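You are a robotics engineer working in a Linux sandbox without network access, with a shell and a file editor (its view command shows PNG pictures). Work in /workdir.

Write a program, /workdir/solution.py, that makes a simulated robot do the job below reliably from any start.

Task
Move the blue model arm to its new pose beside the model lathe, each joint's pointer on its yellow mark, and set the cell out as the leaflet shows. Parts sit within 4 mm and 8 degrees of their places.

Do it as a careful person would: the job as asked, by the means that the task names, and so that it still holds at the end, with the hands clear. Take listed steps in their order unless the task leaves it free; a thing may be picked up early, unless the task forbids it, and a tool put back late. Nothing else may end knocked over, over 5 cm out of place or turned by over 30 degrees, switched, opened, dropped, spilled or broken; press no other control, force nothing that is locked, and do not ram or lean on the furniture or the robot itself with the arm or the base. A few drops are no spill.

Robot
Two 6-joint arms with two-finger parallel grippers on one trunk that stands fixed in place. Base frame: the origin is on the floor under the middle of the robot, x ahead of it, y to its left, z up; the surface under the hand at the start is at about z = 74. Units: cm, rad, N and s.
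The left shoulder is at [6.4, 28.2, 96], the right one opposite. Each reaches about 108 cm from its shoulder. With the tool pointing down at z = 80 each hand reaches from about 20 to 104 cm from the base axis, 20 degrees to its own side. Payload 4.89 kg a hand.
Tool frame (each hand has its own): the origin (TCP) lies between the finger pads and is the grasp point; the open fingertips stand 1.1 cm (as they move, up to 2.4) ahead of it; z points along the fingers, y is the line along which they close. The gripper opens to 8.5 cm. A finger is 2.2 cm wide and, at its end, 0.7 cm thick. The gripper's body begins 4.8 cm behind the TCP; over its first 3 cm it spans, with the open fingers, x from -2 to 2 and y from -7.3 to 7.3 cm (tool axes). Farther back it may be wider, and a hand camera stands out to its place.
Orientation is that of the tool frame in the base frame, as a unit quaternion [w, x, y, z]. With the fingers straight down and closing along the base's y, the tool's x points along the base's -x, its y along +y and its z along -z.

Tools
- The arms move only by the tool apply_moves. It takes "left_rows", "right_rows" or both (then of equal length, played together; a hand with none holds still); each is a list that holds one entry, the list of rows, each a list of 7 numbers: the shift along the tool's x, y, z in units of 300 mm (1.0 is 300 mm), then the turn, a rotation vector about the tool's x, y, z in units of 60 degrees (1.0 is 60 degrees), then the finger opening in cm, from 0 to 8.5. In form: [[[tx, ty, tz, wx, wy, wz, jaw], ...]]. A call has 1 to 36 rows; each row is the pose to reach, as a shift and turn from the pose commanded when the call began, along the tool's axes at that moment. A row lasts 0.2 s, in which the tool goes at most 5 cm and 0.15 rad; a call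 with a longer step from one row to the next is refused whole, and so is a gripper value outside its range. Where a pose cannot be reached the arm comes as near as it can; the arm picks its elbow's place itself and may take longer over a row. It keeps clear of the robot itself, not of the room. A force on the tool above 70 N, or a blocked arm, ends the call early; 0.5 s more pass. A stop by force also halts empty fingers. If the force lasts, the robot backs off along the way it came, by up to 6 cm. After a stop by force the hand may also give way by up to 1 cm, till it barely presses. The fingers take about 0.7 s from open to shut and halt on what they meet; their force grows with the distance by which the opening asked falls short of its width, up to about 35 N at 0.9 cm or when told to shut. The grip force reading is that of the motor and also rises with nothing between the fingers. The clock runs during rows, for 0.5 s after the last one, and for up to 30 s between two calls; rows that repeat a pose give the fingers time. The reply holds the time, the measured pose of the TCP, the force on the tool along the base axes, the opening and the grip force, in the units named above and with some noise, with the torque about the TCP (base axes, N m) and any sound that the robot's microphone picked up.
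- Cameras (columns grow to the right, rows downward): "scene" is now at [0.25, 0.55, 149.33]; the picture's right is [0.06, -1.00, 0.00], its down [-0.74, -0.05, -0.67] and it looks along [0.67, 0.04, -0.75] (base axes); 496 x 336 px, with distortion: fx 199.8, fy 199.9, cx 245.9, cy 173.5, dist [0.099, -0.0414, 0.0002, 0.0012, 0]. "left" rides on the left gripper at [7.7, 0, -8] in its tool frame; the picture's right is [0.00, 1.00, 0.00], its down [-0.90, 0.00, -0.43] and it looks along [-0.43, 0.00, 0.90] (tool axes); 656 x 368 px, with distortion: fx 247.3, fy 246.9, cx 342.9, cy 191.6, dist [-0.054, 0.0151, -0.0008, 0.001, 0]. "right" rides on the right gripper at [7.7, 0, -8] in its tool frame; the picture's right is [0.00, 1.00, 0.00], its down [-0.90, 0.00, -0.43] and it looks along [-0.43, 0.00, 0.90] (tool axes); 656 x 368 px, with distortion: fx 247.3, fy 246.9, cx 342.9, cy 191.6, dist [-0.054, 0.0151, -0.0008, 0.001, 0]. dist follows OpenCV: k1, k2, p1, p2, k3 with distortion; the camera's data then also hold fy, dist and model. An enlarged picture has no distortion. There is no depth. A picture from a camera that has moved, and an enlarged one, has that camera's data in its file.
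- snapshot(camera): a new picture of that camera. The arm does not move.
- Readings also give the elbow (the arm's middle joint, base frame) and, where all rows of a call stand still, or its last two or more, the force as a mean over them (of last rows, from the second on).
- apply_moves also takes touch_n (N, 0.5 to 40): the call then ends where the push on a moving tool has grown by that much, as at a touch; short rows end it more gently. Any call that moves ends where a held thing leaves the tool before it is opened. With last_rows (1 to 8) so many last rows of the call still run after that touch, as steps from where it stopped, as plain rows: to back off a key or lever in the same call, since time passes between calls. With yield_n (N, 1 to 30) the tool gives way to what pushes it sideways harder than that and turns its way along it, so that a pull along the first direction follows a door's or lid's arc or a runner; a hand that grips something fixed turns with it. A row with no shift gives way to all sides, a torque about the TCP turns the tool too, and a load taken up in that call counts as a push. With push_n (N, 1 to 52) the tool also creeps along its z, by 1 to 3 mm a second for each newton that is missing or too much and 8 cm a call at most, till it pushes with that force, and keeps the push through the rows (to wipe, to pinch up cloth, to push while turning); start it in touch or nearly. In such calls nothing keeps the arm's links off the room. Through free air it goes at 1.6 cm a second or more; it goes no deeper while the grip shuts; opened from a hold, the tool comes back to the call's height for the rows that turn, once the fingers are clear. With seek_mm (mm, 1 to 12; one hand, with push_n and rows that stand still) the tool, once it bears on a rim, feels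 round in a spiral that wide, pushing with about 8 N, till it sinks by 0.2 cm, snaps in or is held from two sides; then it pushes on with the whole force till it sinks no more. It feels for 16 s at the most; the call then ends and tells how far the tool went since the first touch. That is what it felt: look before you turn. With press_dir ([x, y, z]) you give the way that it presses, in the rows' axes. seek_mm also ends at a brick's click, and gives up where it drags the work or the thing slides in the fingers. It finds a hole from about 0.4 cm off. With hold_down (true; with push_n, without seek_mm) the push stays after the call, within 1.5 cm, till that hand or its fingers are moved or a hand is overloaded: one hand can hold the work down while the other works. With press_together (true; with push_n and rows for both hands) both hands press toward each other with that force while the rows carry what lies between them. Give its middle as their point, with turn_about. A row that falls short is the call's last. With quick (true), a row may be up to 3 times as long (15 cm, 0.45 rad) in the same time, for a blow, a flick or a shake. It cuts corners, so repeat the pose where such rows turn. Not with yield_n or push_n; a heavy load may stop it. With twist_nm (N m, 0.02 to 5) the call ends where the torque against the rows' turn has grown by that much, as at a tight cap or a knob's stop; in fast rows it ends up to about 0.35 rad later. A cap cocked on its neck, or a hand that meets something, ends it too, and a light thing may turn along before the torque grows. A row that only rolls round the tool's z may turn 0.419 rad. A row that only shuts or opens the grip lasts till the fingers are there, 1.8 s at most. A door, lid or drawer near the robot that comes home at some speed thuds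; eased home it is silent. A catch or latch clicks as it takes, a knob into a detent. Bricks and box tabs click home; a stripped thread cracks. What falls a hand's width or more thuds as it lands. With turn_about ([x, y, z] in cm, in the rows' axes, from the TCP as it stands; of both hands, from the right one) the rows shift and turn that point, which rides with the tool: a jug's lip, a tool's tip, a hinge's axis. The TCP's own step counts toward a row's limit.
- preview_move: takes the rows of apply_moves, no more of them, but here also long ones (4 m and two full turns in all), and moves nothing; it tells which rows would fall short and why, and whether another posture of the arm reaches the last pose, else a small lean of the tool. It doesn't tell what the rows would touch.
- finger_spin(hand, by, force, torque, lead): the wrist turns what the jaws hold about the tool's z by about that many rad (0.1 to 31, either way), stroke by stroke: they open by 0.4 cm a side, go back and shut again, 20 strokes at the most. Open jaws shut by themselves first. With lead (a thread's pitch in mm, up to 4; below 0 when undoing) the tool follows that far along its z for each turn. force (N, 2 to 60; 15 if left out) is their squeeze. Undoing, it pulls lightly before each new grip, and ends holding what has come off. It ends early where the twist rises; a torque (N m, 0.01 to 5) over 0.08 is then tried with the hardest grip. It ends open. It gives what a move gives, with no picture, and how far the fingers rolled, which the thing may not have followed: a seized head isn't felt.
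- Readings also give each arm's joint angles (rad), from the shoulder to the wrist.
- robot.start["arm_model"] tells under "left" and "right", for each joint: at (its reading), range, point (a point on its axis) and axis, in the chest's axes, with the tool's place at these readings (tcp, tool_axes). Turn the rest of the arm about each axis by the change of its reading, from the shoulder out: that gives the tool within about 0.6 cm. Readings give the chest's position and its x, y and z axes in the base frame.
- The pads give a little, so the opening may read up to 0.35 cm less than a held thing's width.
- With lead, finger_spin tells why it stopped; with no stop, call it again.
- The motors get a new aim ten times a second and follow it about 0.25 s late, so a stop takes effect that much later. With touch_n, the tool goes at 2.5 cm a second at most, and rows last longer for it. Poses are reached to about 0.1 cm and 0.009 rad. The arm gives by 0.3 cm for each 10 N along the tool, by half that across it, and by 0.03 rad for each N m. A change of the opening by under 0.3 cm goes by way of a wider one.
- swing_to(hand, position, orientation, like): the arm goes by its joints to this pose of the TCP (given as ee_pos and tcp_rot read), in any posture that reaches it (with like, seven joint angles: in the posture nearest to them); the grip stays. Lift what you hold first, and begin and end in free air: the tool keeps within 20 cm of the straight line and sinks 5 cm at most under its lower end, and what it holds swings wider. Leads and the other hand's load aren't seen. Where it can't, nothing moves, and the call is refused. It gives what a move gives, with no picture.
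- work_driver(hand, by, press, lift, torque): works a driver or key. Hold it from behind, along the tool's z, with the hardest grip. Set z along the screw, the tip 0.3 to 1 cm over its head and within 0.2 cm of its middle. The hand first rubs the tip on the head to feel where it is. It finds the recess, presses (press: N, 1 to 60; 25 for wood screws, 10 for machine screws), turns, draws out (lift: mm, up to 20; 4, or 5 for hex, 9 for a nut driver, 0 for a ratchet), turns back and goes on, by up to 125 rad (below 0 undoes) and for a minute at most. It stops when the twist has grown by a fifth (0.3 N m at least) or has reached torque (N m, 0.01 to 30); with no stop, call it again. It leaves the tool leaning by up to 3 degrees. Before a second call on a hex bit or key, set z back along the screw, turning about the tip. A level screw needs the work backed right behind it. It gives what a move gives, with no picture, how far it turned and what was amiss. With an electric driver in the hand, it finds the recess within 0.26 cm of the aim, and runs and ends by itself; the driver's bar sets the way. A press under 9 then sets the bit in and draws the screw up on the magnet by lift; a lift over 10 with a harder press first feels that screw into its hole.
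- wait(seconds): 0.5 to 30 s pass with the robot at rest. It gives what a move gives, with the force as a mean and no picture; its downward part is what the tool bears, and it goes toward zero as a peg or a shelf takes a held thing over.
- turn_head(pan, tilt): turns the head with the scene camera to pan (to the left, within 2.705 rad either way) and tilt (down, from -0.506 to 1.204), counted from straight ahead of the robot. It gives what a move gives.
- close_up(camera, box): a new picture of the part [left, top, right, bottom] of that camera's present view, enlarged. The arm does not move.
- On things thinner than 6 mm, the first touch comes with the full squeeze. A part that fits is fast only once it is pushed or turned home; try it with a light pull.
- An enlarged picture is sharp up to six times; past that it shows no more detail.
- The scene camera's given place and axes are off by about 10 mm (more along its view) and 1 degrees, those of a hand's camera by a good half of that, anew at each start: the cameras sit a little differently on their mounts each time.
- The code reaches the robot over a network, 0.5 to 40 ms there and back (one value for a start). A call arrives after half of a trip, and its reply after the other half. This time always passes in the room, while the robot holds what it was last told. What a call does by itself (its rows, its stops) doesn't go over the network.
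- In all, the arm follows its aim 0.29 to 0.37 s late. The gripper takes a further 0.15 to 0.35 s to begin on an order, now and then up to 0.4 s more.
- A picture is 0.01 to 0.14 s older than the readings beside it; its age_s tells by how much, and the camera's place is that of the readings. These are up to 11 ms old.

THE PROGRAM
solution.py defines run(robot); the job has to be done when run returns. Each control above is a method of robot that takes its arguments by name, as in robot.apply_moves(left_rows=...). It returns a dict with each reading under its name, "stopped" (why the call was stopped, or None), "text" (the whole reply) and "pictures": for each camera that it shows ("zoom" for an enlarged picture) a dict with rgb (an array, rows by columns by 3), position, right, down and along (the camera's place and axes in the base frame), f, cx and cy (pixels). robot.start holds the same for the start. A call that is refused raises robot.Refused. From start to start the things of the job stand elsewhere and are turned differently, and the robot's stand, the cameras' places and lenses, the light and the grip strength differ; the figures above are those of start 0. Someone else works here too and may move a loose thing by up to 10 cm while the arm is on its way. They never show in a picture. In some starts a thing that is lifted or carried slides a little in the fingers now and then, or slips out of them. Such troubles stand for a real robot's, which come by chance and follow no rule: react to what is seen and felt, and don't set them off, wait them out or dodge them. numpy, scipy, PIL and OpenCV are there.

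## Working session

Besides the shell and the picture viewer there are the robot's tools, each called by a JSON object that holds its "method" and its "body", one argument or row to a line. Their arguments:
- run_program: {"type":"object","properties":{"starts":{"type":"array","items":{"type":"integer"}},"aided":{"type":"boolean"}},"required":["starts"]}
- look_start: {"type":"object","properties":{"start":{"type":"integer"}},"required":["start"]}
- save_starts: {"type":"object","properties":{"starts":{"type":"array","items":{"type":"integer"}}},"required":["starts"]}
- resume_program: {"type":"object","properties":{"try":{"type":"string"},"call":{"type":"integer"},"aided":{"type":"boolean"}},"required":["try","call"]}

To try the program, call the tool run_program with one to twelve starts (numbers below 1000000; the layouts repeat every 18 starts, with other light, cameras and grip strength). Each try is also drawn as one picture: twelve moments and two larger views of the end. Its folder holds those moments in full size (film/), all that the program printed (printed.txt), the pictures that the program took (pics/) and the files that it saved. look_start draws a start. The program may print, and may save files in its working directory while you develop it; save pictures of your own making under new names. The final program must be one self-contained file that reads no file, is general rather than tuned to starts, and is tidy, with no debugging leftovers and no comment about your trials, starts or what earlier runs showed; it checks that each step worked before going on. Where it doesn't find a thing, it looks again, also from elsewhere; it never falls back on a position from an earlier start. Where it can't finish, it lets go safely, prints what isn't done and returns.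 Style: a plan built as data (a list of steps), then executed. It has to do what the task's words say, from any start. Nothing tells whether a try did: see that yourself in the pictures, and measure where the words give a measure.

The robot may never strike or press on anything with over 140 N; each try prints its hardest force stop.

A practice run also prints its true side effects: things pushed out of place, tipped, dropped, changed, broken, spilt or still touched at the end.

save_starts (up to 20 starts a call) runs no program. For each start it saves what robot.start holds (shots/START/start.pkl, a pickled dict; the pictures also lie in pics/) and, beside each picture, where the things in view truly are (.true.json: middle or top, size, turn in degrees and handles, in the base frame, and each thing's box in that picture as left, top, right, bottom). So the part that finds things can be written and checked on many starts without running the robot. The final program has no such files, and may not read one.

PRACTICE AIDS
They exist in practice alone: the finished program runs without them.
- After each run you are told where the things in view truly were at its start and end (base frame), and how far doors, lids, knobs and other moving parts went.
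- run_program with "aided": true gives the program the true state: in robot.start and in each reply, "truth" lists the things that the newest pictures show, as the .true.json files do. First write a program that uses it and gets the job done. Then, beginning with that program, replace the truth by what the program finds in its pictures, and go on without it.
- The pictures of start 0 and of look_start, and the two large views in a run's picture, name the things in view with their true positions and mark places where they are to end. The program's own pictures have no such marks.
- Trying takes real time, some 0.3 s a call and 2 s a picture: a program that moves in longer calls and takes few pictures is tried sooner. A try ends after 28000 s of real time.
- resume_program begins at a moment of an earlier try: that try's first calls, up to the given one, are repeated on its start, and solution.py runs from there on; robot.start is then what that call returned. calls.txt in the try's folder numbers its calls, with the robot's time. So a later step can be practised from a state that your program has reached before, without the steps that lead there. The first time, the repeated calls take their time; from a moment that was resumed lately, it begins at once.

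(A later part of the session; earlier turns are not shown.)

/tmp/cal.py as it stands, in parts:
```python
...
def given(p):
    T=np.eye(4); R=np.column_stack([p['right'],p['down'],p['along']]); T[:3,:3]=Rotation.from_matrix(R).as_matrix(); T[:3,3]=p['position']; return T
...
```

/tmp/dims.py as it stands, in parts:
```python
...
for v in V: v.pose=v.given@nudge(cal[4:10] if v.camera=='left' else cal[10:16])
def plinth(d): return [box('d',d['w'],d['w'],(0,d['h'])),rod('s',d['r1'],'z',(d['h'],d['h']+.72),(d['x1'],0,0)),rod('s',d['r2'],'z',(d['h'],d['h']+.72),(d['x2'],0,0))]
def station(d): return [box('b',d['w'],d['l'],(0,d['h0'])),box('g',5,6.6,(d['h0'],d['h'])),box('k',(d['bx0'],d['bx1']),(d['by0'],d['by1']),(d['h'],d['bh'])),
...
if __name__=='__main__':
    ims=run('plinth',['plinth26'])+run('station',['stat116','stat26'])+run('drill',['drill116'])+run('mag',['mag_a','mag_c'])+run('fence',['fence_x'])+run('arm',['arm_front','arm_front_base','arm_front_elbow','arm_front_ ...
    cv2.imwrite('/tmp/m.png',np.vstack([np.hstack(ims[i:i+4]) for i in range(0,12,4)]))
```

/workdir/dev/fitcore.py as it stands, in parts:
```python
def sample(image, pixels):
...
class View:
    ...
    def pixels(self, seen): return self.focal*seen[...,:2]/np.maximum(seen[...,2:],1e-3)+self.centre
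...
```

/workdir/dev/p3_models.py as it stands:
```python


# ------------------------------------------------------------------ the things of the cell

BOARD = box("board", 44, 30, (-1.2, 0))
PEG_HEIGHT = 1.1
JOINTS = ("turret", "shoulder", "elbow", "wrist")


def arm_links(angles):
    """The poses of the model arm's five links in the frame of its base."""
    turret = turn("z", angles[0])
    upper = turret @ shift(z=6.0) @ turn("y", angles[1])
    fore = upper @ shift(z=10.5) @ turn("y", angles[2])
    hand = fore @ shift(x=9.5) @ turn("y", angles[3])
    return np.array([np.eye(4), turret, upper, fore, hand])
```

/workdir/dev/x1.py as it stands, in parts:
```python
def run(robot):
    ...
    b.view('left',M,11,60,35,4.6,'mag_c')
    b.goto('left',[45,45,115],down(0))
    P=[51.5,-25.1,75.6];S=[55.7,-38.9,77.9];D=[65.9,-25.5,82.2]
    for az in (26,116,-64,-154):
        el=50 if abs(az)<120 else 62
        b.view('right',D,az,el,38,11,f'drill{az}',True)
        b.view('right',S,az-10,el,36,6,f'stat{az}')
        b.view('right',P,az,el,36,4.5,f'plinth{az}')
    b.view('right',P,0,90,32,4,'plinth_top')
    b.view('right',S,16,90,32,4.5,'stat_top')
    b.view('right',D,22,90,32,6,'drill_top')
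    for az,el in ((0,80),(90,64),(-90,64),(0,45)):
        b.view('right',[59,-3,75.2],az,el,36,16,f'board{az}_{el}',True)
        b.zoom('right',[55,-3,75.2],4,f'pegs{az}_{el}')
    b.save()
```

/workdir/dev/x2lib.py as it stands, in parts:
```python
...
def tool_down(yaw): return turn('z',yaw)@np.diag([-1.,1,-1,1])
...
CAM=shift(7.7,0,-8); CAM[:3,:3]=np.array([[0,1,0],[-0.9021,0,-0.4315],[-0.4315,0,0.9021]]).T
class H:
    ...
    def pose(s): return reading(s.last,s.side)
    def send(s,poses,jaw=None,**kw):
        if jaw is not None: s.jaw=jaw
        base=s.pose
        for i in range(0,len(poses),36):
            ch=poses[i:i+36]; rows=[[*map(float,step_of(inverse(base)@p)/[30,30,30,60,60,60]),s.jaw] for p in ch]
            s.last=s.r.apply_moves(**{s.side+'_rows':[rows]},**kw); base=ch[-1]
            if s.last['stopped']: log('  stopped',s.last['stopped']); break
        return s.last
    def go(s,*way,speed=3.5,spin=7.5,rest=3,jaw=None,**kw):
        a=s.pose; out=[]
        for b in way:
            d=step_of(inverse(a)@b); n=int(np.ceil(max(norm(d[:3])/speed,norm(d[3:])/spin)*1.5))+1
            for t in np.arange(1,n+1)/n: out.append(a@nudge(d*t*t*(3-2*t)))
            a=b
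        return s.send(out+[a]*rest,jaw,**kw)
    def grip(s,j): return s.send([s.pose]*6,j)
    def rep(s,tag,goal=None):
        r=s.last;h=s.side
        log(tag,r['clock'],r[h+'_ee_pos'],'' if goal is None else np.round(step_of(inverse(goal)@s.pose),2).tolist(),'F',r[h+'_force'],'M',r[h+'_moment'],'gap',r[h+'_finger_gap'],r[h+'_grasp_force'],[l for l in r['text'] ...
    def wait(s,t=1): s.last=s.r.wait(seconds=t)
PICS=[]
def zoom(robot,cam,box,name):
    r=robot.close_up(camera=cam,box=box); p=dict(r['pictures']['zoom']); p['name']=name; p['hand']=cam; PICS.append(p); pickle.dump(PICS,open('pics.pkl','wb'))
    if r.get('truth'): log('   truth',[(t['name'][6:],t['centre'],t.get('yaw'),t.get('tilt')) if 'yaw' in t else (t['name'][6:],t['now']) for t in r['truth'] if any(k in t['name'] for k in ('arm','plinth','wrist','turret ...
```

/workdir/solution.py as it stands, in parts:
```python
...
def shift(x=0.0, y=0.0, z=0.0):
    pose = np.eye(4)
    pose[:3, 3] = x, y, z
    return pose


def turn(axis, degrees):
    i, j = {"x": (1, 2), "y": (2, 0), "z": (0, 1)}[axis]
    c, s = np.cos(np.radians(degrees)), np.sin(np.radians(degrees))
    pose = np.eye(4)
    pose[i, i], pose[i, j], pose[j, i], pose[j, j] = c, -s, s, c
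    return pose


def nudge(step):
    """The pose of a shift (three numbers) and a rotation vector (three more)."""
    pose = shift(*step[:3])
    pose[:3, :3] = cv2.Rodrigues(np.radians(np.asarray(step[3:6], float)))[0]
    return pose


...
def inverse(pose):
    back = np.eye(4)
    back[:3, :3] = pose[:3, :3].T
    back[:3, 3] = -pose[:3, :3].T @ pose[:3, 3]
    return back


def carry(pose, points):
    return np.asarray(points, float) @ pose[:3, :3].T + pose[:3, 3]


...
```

View /tmp/m.png

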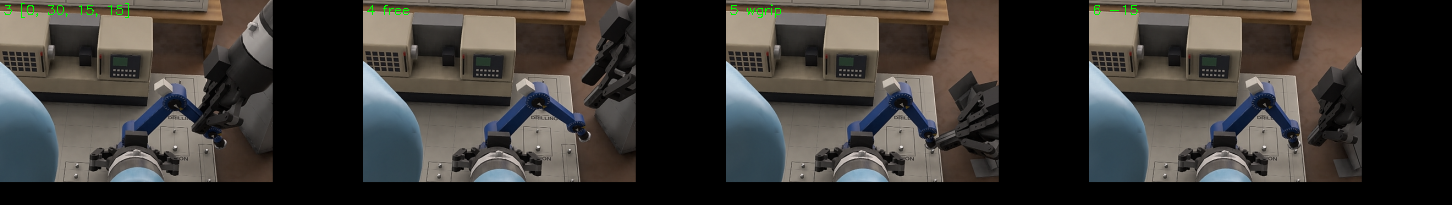

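View /workdir/runs/007_start0/film.png

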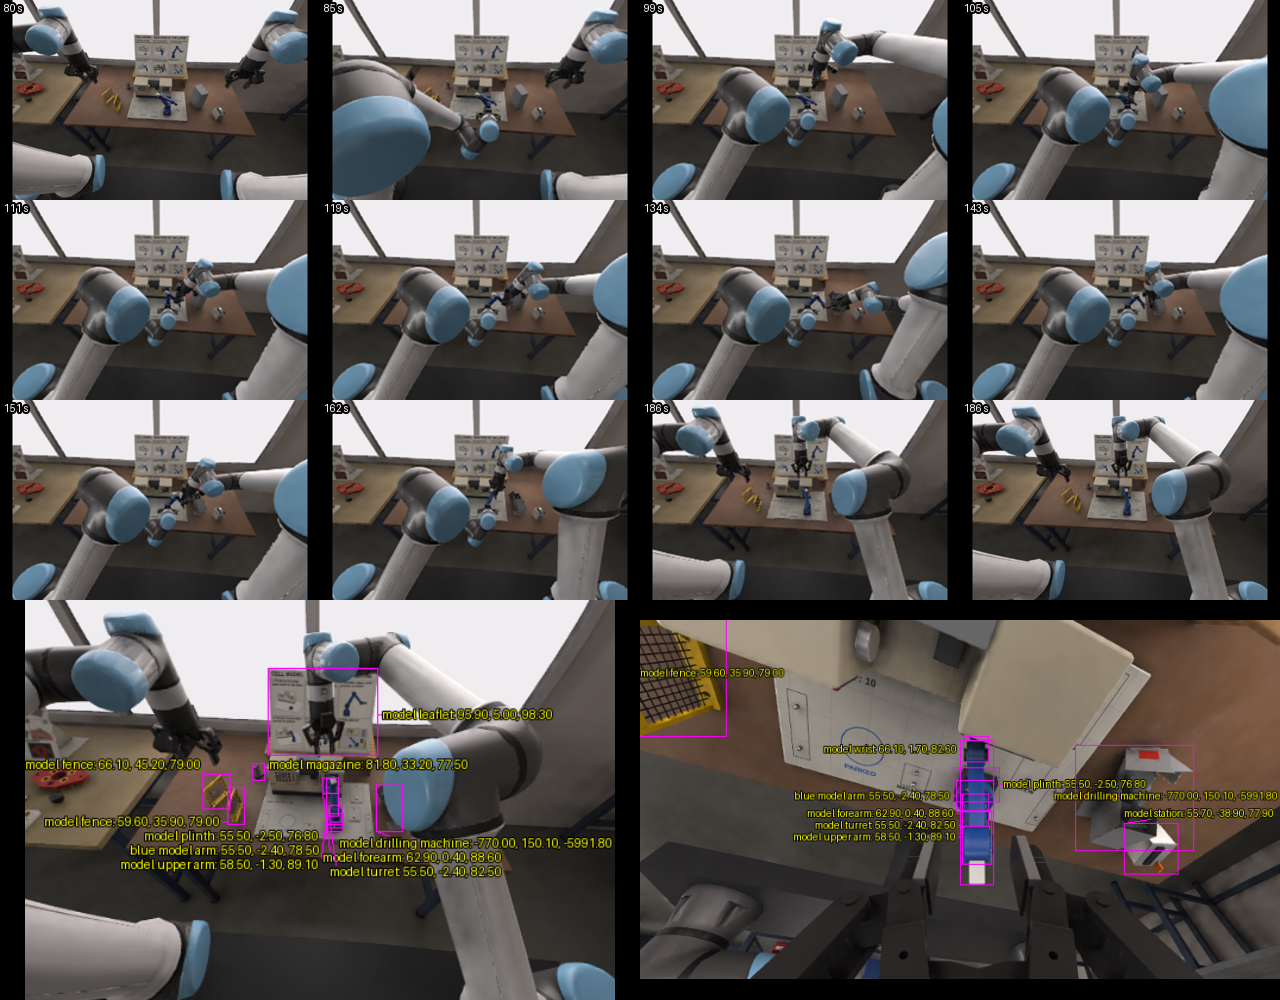

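```bash
cd /workdir
cat > dev/x2.py <<'EOF'
def run(robot):
    L,R=H(robot,'left'),H(robot,'right')
    T=shift(55,-8,100)@tool_down(0); R.go(T)
    C=np.eye(4); C[:3,:3]=np.column_stack([[1,0,0],[0,0,1.],[0,-1,0]]); C=shift(55,36,112)@C
    C=shift(55,36,112); C[:3,:3]=np.column_stack([[-1,0,0],[0,0,-1.],[0,-1,0]])
    g=C@inverse(CAM); q=Rotation.from_matrix(g[:3,:3]).as_quat()
    L.last=robot.swing_to(hand='left',position=g[:3,3].tolist(),orientation=[q[3],*q[:3]]); L.wait()
    for n,yaw,j in (('side',0,8.5),('face',90,8.5),('face3',90,3.0)):
        R.go(shift(55,-8,100)@tool_down(yaw),jaw=j); zoom(robot,'left',[170,80,520,300],n); PICS[-1]['tool']=R.pose; PICS[-1]['q']=R.last['right_joint angles']
    pickle.dump(PICS,open('pics.pkl','wb'))
EOF
cat dev/p1_geometry.py dev/p2_solids.py dev/p3_models.py dev/x2lib.py dev/x2.py > solution.py
```

```text
(no output)
```

{"method": "run_program", "body": {
  "starts": [0],
  "aided": true
}}

```text
start 0: the program crashed; ended at 2 s after 2 calls; force stops 0; side effects: none; picture: runs/008_start0/film.png
truly, at the start (base frame, cm): model plinth middle [51.5, -25.1, 75.6], turned 116.0 degrees; model station middle [55.7, -38.9, 77.9], turned -74.0 degrees; model drilling machine middle [65.9, -25.5, 82.2], turned 112.0 degrees; model magazine middle [81.8, 33.2, 77.5], turned 146.0 degrees; model fence middle [59.6, 35.9, 79.0], turned -88.0 degrees; model fence middle [66.1, 45.2, 79.0], turned -111.0 degrees; blue model arm middle [58.7, 17.3, 76.3], turned -83.0 degrees; model forearm middle [58.6, 18.5, 87.9], turned to 60.0 degrees (shut -75.0, open 60.0); model upper arm middle [58.3, 20.6, 86.9], turned to -30.0 degrees (shut -60.0, open 75.0); model wrist middle [59.3, 12.8, 84.0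], turned to 15.0 degrees (shut -90.0, open 90.0); model turret middle [58.7, 17.3, 80.3], turned to 0.0 degrees (shut -165.0, open 165.0)
truly, at the end (base frame, cm): model plinth middle [51.5, -25.1, 75.6], turned 116.0 degrees; model station middle [55.7, -38.9, 77.9], turned -74.0 degrees; model drilling machine middle [65.9, -25.5, 82.2], turned 112.0 degrees; model magazine middle [81.8, 33.2, 77.5], turned 146.0 degrees; model fence middle [59.6, 35.9, 79.0], turned -88.0 degrees; model fence middle [66.1, 45.2, 79.0], turned -111.0 degrees; blue model arm middle [58.7, 17.3, 76.3], turned -83.0 degrees; model wrist middle [59.3, 12.8, 84.0], turned to 15.0 degrees (shut -90.0, open 90.0); model forearm middle [58.6, 18.5, 87.9], turned to 60.0 degrees (shut -75.0, open 60.0); model upper arm middle [58.3, 20.6, 86.9], turned to -30.0 degrees (shut -60.0, open 75.0); model turret middle [58.7, 17.3, 80.3], turned to 0.0 degrees (shut -165.0, open 165.0); model leaflet middle [95.9, 5.0, 98.3], turned -90.0 degrees
truly, parts that move: model forearm turns from -75 (shut) to 60 (open) degrees: 60 at the start, 60 to 60 on the way, 60 at the end; model upper arm turns from -60 (shut) to 75 (open) degrees: -30 at the start, -30 to -30 on the way, -30 at the end; model wrist turns from -90 (shut) to 90 (open) degrees: 15 at the start, 15 to 15 on the way, 15 at the end; model turret turns from -165 (shut) to 165 (open) degrees: 0 at the start, 0 to 0 on the way, 0 at the end
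Traceback (most recent call last):
  File "solution.py", line 230, in run
    L.last=robot.swing_to(hand='left',position=g[:3,3].tolist(),orientation=[q[3],*q[:3]]); L.wait()
           ~~~~~~~~~~~~~~^^^^^^^^^^^^^^^^^^^^^^^^^^^^^^^^^^^^^^^^^^^^^^^^^^^^^^^^^^^^^^^^^
Refused: it found no way there; nothing moved
```

```bash
cd /workdir; cat > /tmp/g.py <<'EOF'
for f in ['p1_geometry','p2_solids','fitcore']: exec(open(f'/workdir/dev/{f}.py').read())
import pickle
pics=pickle.load(open('runs/008_start0/pics.pkl','rb')); m=nudge([-.4,-.18,-1.35,0,.5,.27]); ims=[]
for p in pics:
    v=View(p,'left'); res=16; u,w=np.meshgrid(np.arange(-14,14,1/res),np.arange(-32,4,1/res))
    P=np.stack([u,u*0,w] if p['name']=='side' else [u*0,u,w],-1)
    im=sample(v.rgb,v.pixels(carry(inverse(v.given@m)@p['tool'],P)))[...,::-1]; im=(255*(im/255.)**.6).astype(np.uint8)
    for i in range(-14,14,2): cv2.putText(im,str(i),((i+14)*res-4,10),0,.35,(0,0,255))
    for j in range(-30,4,2):
        cv2.putText(im,str(j),(0,(j+32)*res+4),0,.35,(0,0,255))
        for i in range(0,28,2): cv2.circle(im,(i*res,(j+32)*res),1,(0,255,0),-1)
    ims.append(im)
cv2.imwrite('/tmp/m.png',np.hstack(ims))
EOF
python3 /tmp/g.py
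```

```text
Traceback (most recent call last):
  File "/tmp/g.py", line 3, in <module>
    pics=pickle.load(open('runs/008_start0/pics.pkl','rb')); m=nudge([-.4,-.18,-1.35,0,.5,.27]); ims=[]
                     ~~~~^^^^^^^^^^^^^^^^^^^^^^^^^^^^^^^^^
FileNotFoundError: [Errno 2] No such file or directory: 'runs/008_start0/pics.pkl'
```

View /tmp/m.png

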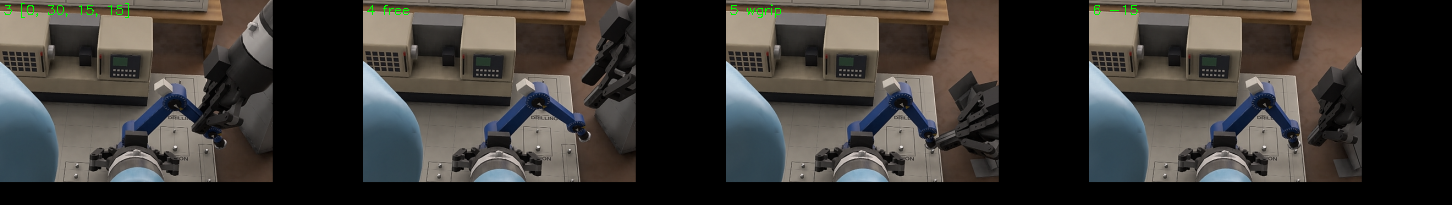

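```bash
cd /workdir; cat > dev/x2.py <<'EOF'
def run(robot):
    L,R=H(robot,'left'),H(robot,'right')
    L.go(shift(50,45,110)@tool_down(0))
    R.go(shift(58,-14,130)@tool_down(0))
    robot.turn_head(pan=-0.23,tilt=0.1)
    for n,yaw,j in (('face',-13,8.5),('side',77,8.5),('face3',-13,3.0)):
        R.go(shift(58,-14,130)@tool_down(yaw),jaw=j); zoom(robot,'scene',[140,95,352,245],n); PICS[-1]['tool']=R.pose; PICS[-1]['q']=R.last['right_joint angles']
    pickle.dump(PICS,open('pics.pkl','wb'))
EOF
cat dev/p1_geometry.py dev/p2_solids.py dev/p3_models.py dev/x2lib.py dev/x2.py > solution.py; sed -i 's/008_/009_/; s/m=nudge(\[[^]]*\])/m=np.eye(4)/' /tmp/g.py
```

```text
(no output)
```

{"method": "run_program", "body": {
  "starts": [0],
  "aided": true
}}

```text
start 0: the program ran to its end; ended at 21 s after 9 calls; force stops 0; side effects: none; picture: runs/009_start0/film.png
truly, at the start (base frame, cm): model plinth middle [51.5, -25.1, 75.6], turned 116.0 degrees; model station middle [55.7, -38.9, 77.9], turned -74.0 degrees; model drilling machine middle [65.9, -25.5, 82.2], turned 112.0 degrees; model magazine middle [81.8, 33.2, 77.5], turned 146.0 degrees; model fence middle [59.6, 35.9, 79.0], turned -88.0 degrees; model fence middle [66.1, 45.2, 79.0], turned -111.0 degrees; blue model arm middle [58.7, 17.3, 76.3], turned -83.0 degrees; model forearm middle [58.6, 18.5, 87.9], turned to 60.0 degrees (shut -75.0, open 60.0); model upper arm middle [58.3, 20.6, 86.9], turned to -30.0 degrees (shut -60.0, open 75.0); model wrist middle [59.3, 12.8, 84.0], turned to 15.0 degrees (shut -90.0, open 90.0); model turret middle [58.7, 17.3, 80.3], turned to 0.0 degrees (shut -165.0, open 165.0)
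truly, at the end (base frame, cm): model plinth middle [51.5, -25.1, 75.6], turned 116.0 degrees; model station middle [55.7, -38.9, 77.9], turned -74.0 degrees; model drilling machine middle [65.9, -25.5, 82.2], turned 112.0 degrees; model magazine middle [81.8, 33.2, 77.5], turned 146.0 degrees; model fence middle [59.6, 35.9, 79.0], turned -88.0 degrees; model fence middle [66.1, 45.2, 79.0], turned -111.0 degrees; blue model arm middle [58.7, 17.3, 76.3], turned -83.0 degrees; model upper arm middle [58.3, 20.6, 86.9], turned to -30.0 degrees (shut -60.0, open 75.0); model forearm middle [58.6, 18.5, 87.9], turned to 60.0 degrees (shut -75.0, open 60.0); model turret middle [58.7, 17.3, 80.3], turned to 0.0 degrees (shut -165.0, open 165.0); model wrist middle [59.3, 12.8, 84.0], turned to 15.0 degrees (shut -90.0, open 90.0)
truly, parts that move: model forearm turns from -75 (shut) to 60 (open) degrees: 60 at the start, 60 to 60 on the way, 60 at the end; model upper arm turns from -60 (shut) to 75 (open) degrees: -30 at the start, -30 to -30 on the way, -30 at the end; model wrist turns from -90 (shut) to 90 (open) degrees: 15 at the start, 15 to 15 on the way, 15 at the end; model turret turns from -165 (shut) to 165 (open) degrees: 0 at the start, 0 to 0 on the way, 0 at the end
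```

```bash
cd /workdir; python3 /tmp/g.py
```

```text
(no output)
```

View /tmp/m.png

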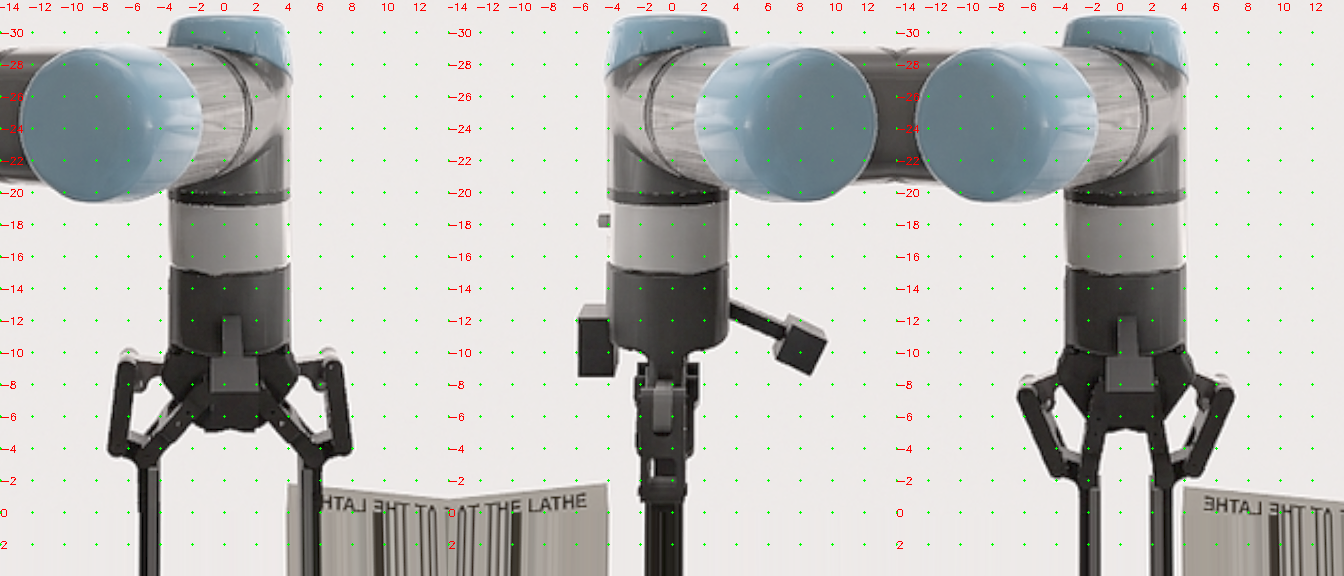

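```bash
cd /workdir
cat > dev/x2.py <<'EOF'
def run(robot):
    L,R=H(robot,'left'),H(robot,'right')
    B=shift(64.12,5.06,75.2)@turn('z',-90); A=B@shift(7.5,-8.5,2.2)
    def see(n): zoom(robot,'scene',[230,135,314,192],n)
    def arc(G,link,q0,q1,n,extra=0):
        out=[]
        for t in np.arange(1,n+1)/n:
            q=np.array(q0)+(np.array(q1)-q0)*t; out.append(A@arm_links(q)[link]@G@turn('y',extra*t))
        return out
    R.grip(4); R.rep('open'); see('open')
    for i in range(2): R.go(R.pose@shift(z=-2)); R.rep('up'); see('up')
    R.go(R.pose@shift(z=-4))
    for a,b in [(15,-15),(-15,-45)]:
        G=shift(3.5,0,0)@turn('y',25-45-a)@tool_down(180)@shift(z=-1.0); g=A@arm_links([0,30,15,a])[4]@G
        R.go(g@shift(z=-6)); R.go(g,speed=1.0); R.go(g); R.grip(0); R.rep('grip',g); see('wgrip')
        way=arc(G,4,[0,30,15,a],[0,30,15,b],12)
        R.send(way+way[-1:]*2); R.rep(str(b),way[-1]); see(str(b))
        R.grip(4); R.go(R.pose@shift(z=-6),speed=1.0); see('free')
EOF
cat dev/p1_geometry.py dev/p2_solids.py dev/p3_models.py dev/x2lib.py dev/x2.py > solution.py
```

```text
(no output)
```

{"method": "resume_program", "body": {
  "try": "007_start0",
  "call": 49,
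  "aided": true
}}

```text
start 0: the program ran to its end; ended at 166 s after 27 calls; force stops 0; side effects: model arm is still touched; picture: runs/010_start0/film.png
truly, at the start (base frame, cm): model plinth middle [51.5, -25.1, 75.6], turned 116.0 degrees; model station middle [55.7, -38.9, 77.9], turned -74.0 degrees; model drilling machine middle [65.9, -25.5, 82.2], turned 112.0 degrees; model magazine middle [81.8, 33.2, 77.5], turned 146.0 degrees; model fence middle [59.6, 35.9, 79.0], turned -88.0 degrees; model fence middle [66.1, 45.2, 79.0], turned -111.0 degrees; blue model arm middle [58.7, 17.3, 76.3], turned -83.0 degrees; model forearm middle [58.6, 18.5, 87.9], turned to 60.0 degrees (shut -75.0, open 60.0); model upper arm middle [58.3, 20.6, 86.9], turned to -30.0 degrees (shut -60.0, open 75.0); model wrist middle [59.3, 12.8, 84.0], turned to 15.0 degrees (shut -90.0, open 90.0); model turret middle [58.7, 17.3, 80.3], turned to 0.0 degrees (shut -165.0, open 165.0)
truly, at the end (base frame, cm): model plinth middle [55.5, -2.5, 76.8], turned -90.0 degrees; model station middle [55.7, -38.9, 77.9], turned -74.0 degrees; model drilling machine middle [65.9, -25.5, 82.2], turned 112.0 degrees; model magazine middle [81.8, 33.2, 77.5], turned 146.0 degrees; model fence middle [59.6, 35.9, 79.0], turned -88.0 degrees; model fence middle [66.1, 45.2, 79.0], turned -111.0 degrees; blue model arm middle [55.5, -2.4, 78.5], turned -90.0 degrees; model turret middle [55.5, -2.4, 82.5], turned to 0.4 degrees (shut -165.0, open 165.0); model wrist middle [55.5, -16.8, 85.6], turned to -42.3 degrees (shut -90.0, open 90.0); model forearm middle [55.5, -11.2, 89.1], turned to 14.1 degrees (shut -75.0, open 60.0); model upper arm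 middle [55.5, -5.8, 89.0], turned to 30.8 degrees (shut -60.0, open 75.0); model leaflet middle [95.9, 5.0, 98.3], turned -90.0 degrees
truly, parts that move: model forearm turns from -75 (shut) to 60 (open) degrees: 60 at the start, 13.6 to 60 on the way, 14.1 at the end; model upper arm turns from -60 (shut) to 75 (open) degrees: -30 at the start, -30 to 31 on the way, 30.8 at the end; model wrist turns from -90 (shut) to 90 (open) degrees: 15 at the start, -42.3 to 15.1 on the way, -42.3 at the end; model turret turns from -165 (shut) to 165 (open) degrees: 0 at the start, 0 to 1.1 on the way, 0.4 at the end
```

```bash
cd /workdir; d=$(ls -d runs/*|tail -1); echo $d; sed -E 's/\["(left|right) joints[^"]*"\]?//; s/\(.plinth., //; s/odel arm//; s/upper arm/sh/; s/forearm/el/' $d/log.txt | tr -d "'(),"| cut -c1-170
```

```text
runs/010_start0
open 121.8 [55.71 -12.85 88.5]  F [-0.8 -0.1 -0.6] M [0.01 -0.01 0.01] gap 3.98 0.0 
   truth [[55.5 -2.5 76.8] -90.0 0  [55.5 -2.5 78.5] -90.0 0 el 14.7 turret 1.0 wrist 15.1 sh 30.3]
up 123.5 [55.58 -13.62 90.55]  F [0.1 -0.5 0.4] M [0.0 -0.04 0.01] gap 3.98 0.1 
   truth [[55.5 -2.5 76.8] -90.0 0  [55.5 -2.5 78.5] -90.0 0 el 14.8 turret 1.0 wrist 15.1 sh 30.3]
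up 125.3 [55.58 -14.44 92.29]  F [-0.4 -1.1 0.2] M [-0.01 -0.02 -0.03] gap 3.98 0.0 
   truth [[55.5 -2.5 76.8] -90.0 0  [55.5 -2.4 78.5] -90.0 0 turret 0.9 el 14.8 wrist 15.1 sh 30.3]
grip 136.9 [55.61 -16.54 83.71] [-0.06 0.01 -0.04 -0.08 0.27 0.02] F [-0.5 -0.4 0.3] M [0.01 -0.06 -0.08] gap 2.07 35.1 
   truth [[55.5 -2.5 76.8] -90.0 0  [55.5 -2.4 78.5] -90.0 0 wrist 15.0 turret 0.7 el 15.3 sh 30.4]
-15 140.4 [55.64 -17.36 84.96] [0.0 -0.02 0.06 0.08 -0.06 0.08] F [-0.1 -0.2 1.1] M [0.01 0.13 0.03] gap 2.07 34.4  heard: click click]
   truth [[55.5 -2.5 76.8] -90.0 0  [55.5 -2.4 78.5] -90.0 0 wrist -14.4 turret 0.7 el 14.4 sh 31.0]
   truth [[55.5 -2.5 76.8] -90.0 0  [55.5 -2.4 78.5] -90.0 0 turret 0.6 el 14.8 wrist -14.6 sh 30.9]
grip 156.4 [55.74 -17.84 84.78] [0.05 -0.12 0.15 0.0 0.35 -0.0] F [-0.5 0.0 0.5] M [-0.02 0.13 -0.08] gap 2.1 35.1 
   truth [[55.5 -2.5 76.8] -90.0 0  [55.5 -2.4 78.5] -90.0 0 wrist -14.9 turret 1.1 el 15.3 sh 30.9]
-45 159.9 [55.62 -18.01 86.76] [0.19 0.0 0.03 -0.01 -0.46 0.24] F [0.3 0.4 0.4] M [0.05 -0.16 -0.2] gap 2.1 34.9  heard: click]
   truth [[55.5 -2.5 76.8] -90.0 0  [55.5 -2.4 78.5] -90.0 0 wrist -41.6 turret 0.7 el 13.6 sh 30.7]
   truth [[55.5 -2.5 76.8] -90.0 0  [55.5 -2.4 78.5] -90.0 0 turret 0.4 wrist -42.3 el 14.1 sh 30.8]
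```

```bash
cd /workdir
cat > /tmp/c.py <<'EOF'
exec(open('/tmp/dims.py').read().split("def plinth")[0])
def face(nm,T,o,ex,ey,us,ws,res):
    v=[v for v in V if v.name==nm][0]; u,w=np.meshgrid(np.arange(us[0],us[1],1/res),np.arange(ws[1],ws[0],-1/res))
    P=np.array(o)+u[...,None]*np.array(ex)+w[...,None]*np.array(ey)
    im=np.ascontiguousarray(sample(v.rgb,v.pixels(carry(inverse(v.pose)@T,P)))[...,::-1]); st=2 if res<30 else 1
    for i in range(us[0],us[1],st):
        cv2.putText(im,str(i),((i-us[0])*res-4,10),0,.35,(0,255,0))
        for j in range(ws[0],ws[1],st): cv2.circle(im,((i-us[0])*res,(ws[1]-j)*res),1,(0,255,0),-1); cv2.putText(im,str(j),(0,(ws[1]-j)*res+4),0,.35,(0,255,0))
    c=np.zeros((360,im.shape[1],3),np.uint8); c[:im.shape[0]]=im[:360]; return c
D=shift(66.04,-25.38,74)@turn('z',111.82); M=shift(81.97,33.41,74)@turn('z',146.25); P=shift(51.61,-24.99,74)@turn('z',115.74); B=shift(64.12,5.06,75.2)@turn('z',-90)
a=[face('drill-154',D,[0,-5,0],[1,0,0],[0,0,1],(-4,4),(0,18),20),face('drill116',D,[-2.7,0,0],[0,1,0],[0,0,1],(-6,6),(0,18),20),
face('mag_top',M,[0,0,1.2],[1,0,0],[0,1,0],(-3,3),(-3,3),40),face('plinth_top',P,[0,0,2.2],[1,0,0],[0,1,0],(-3,3),(-3,3),40),
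face('board90_64',B,[10,0,0],[0,1,0],[0,0,1],(2,18),(0,16),20)]
cv2.imwrite('/tmp/m.png',np.hstack(a))
EOF
python3 /tmp/c.py
```

```text
(no output)
```

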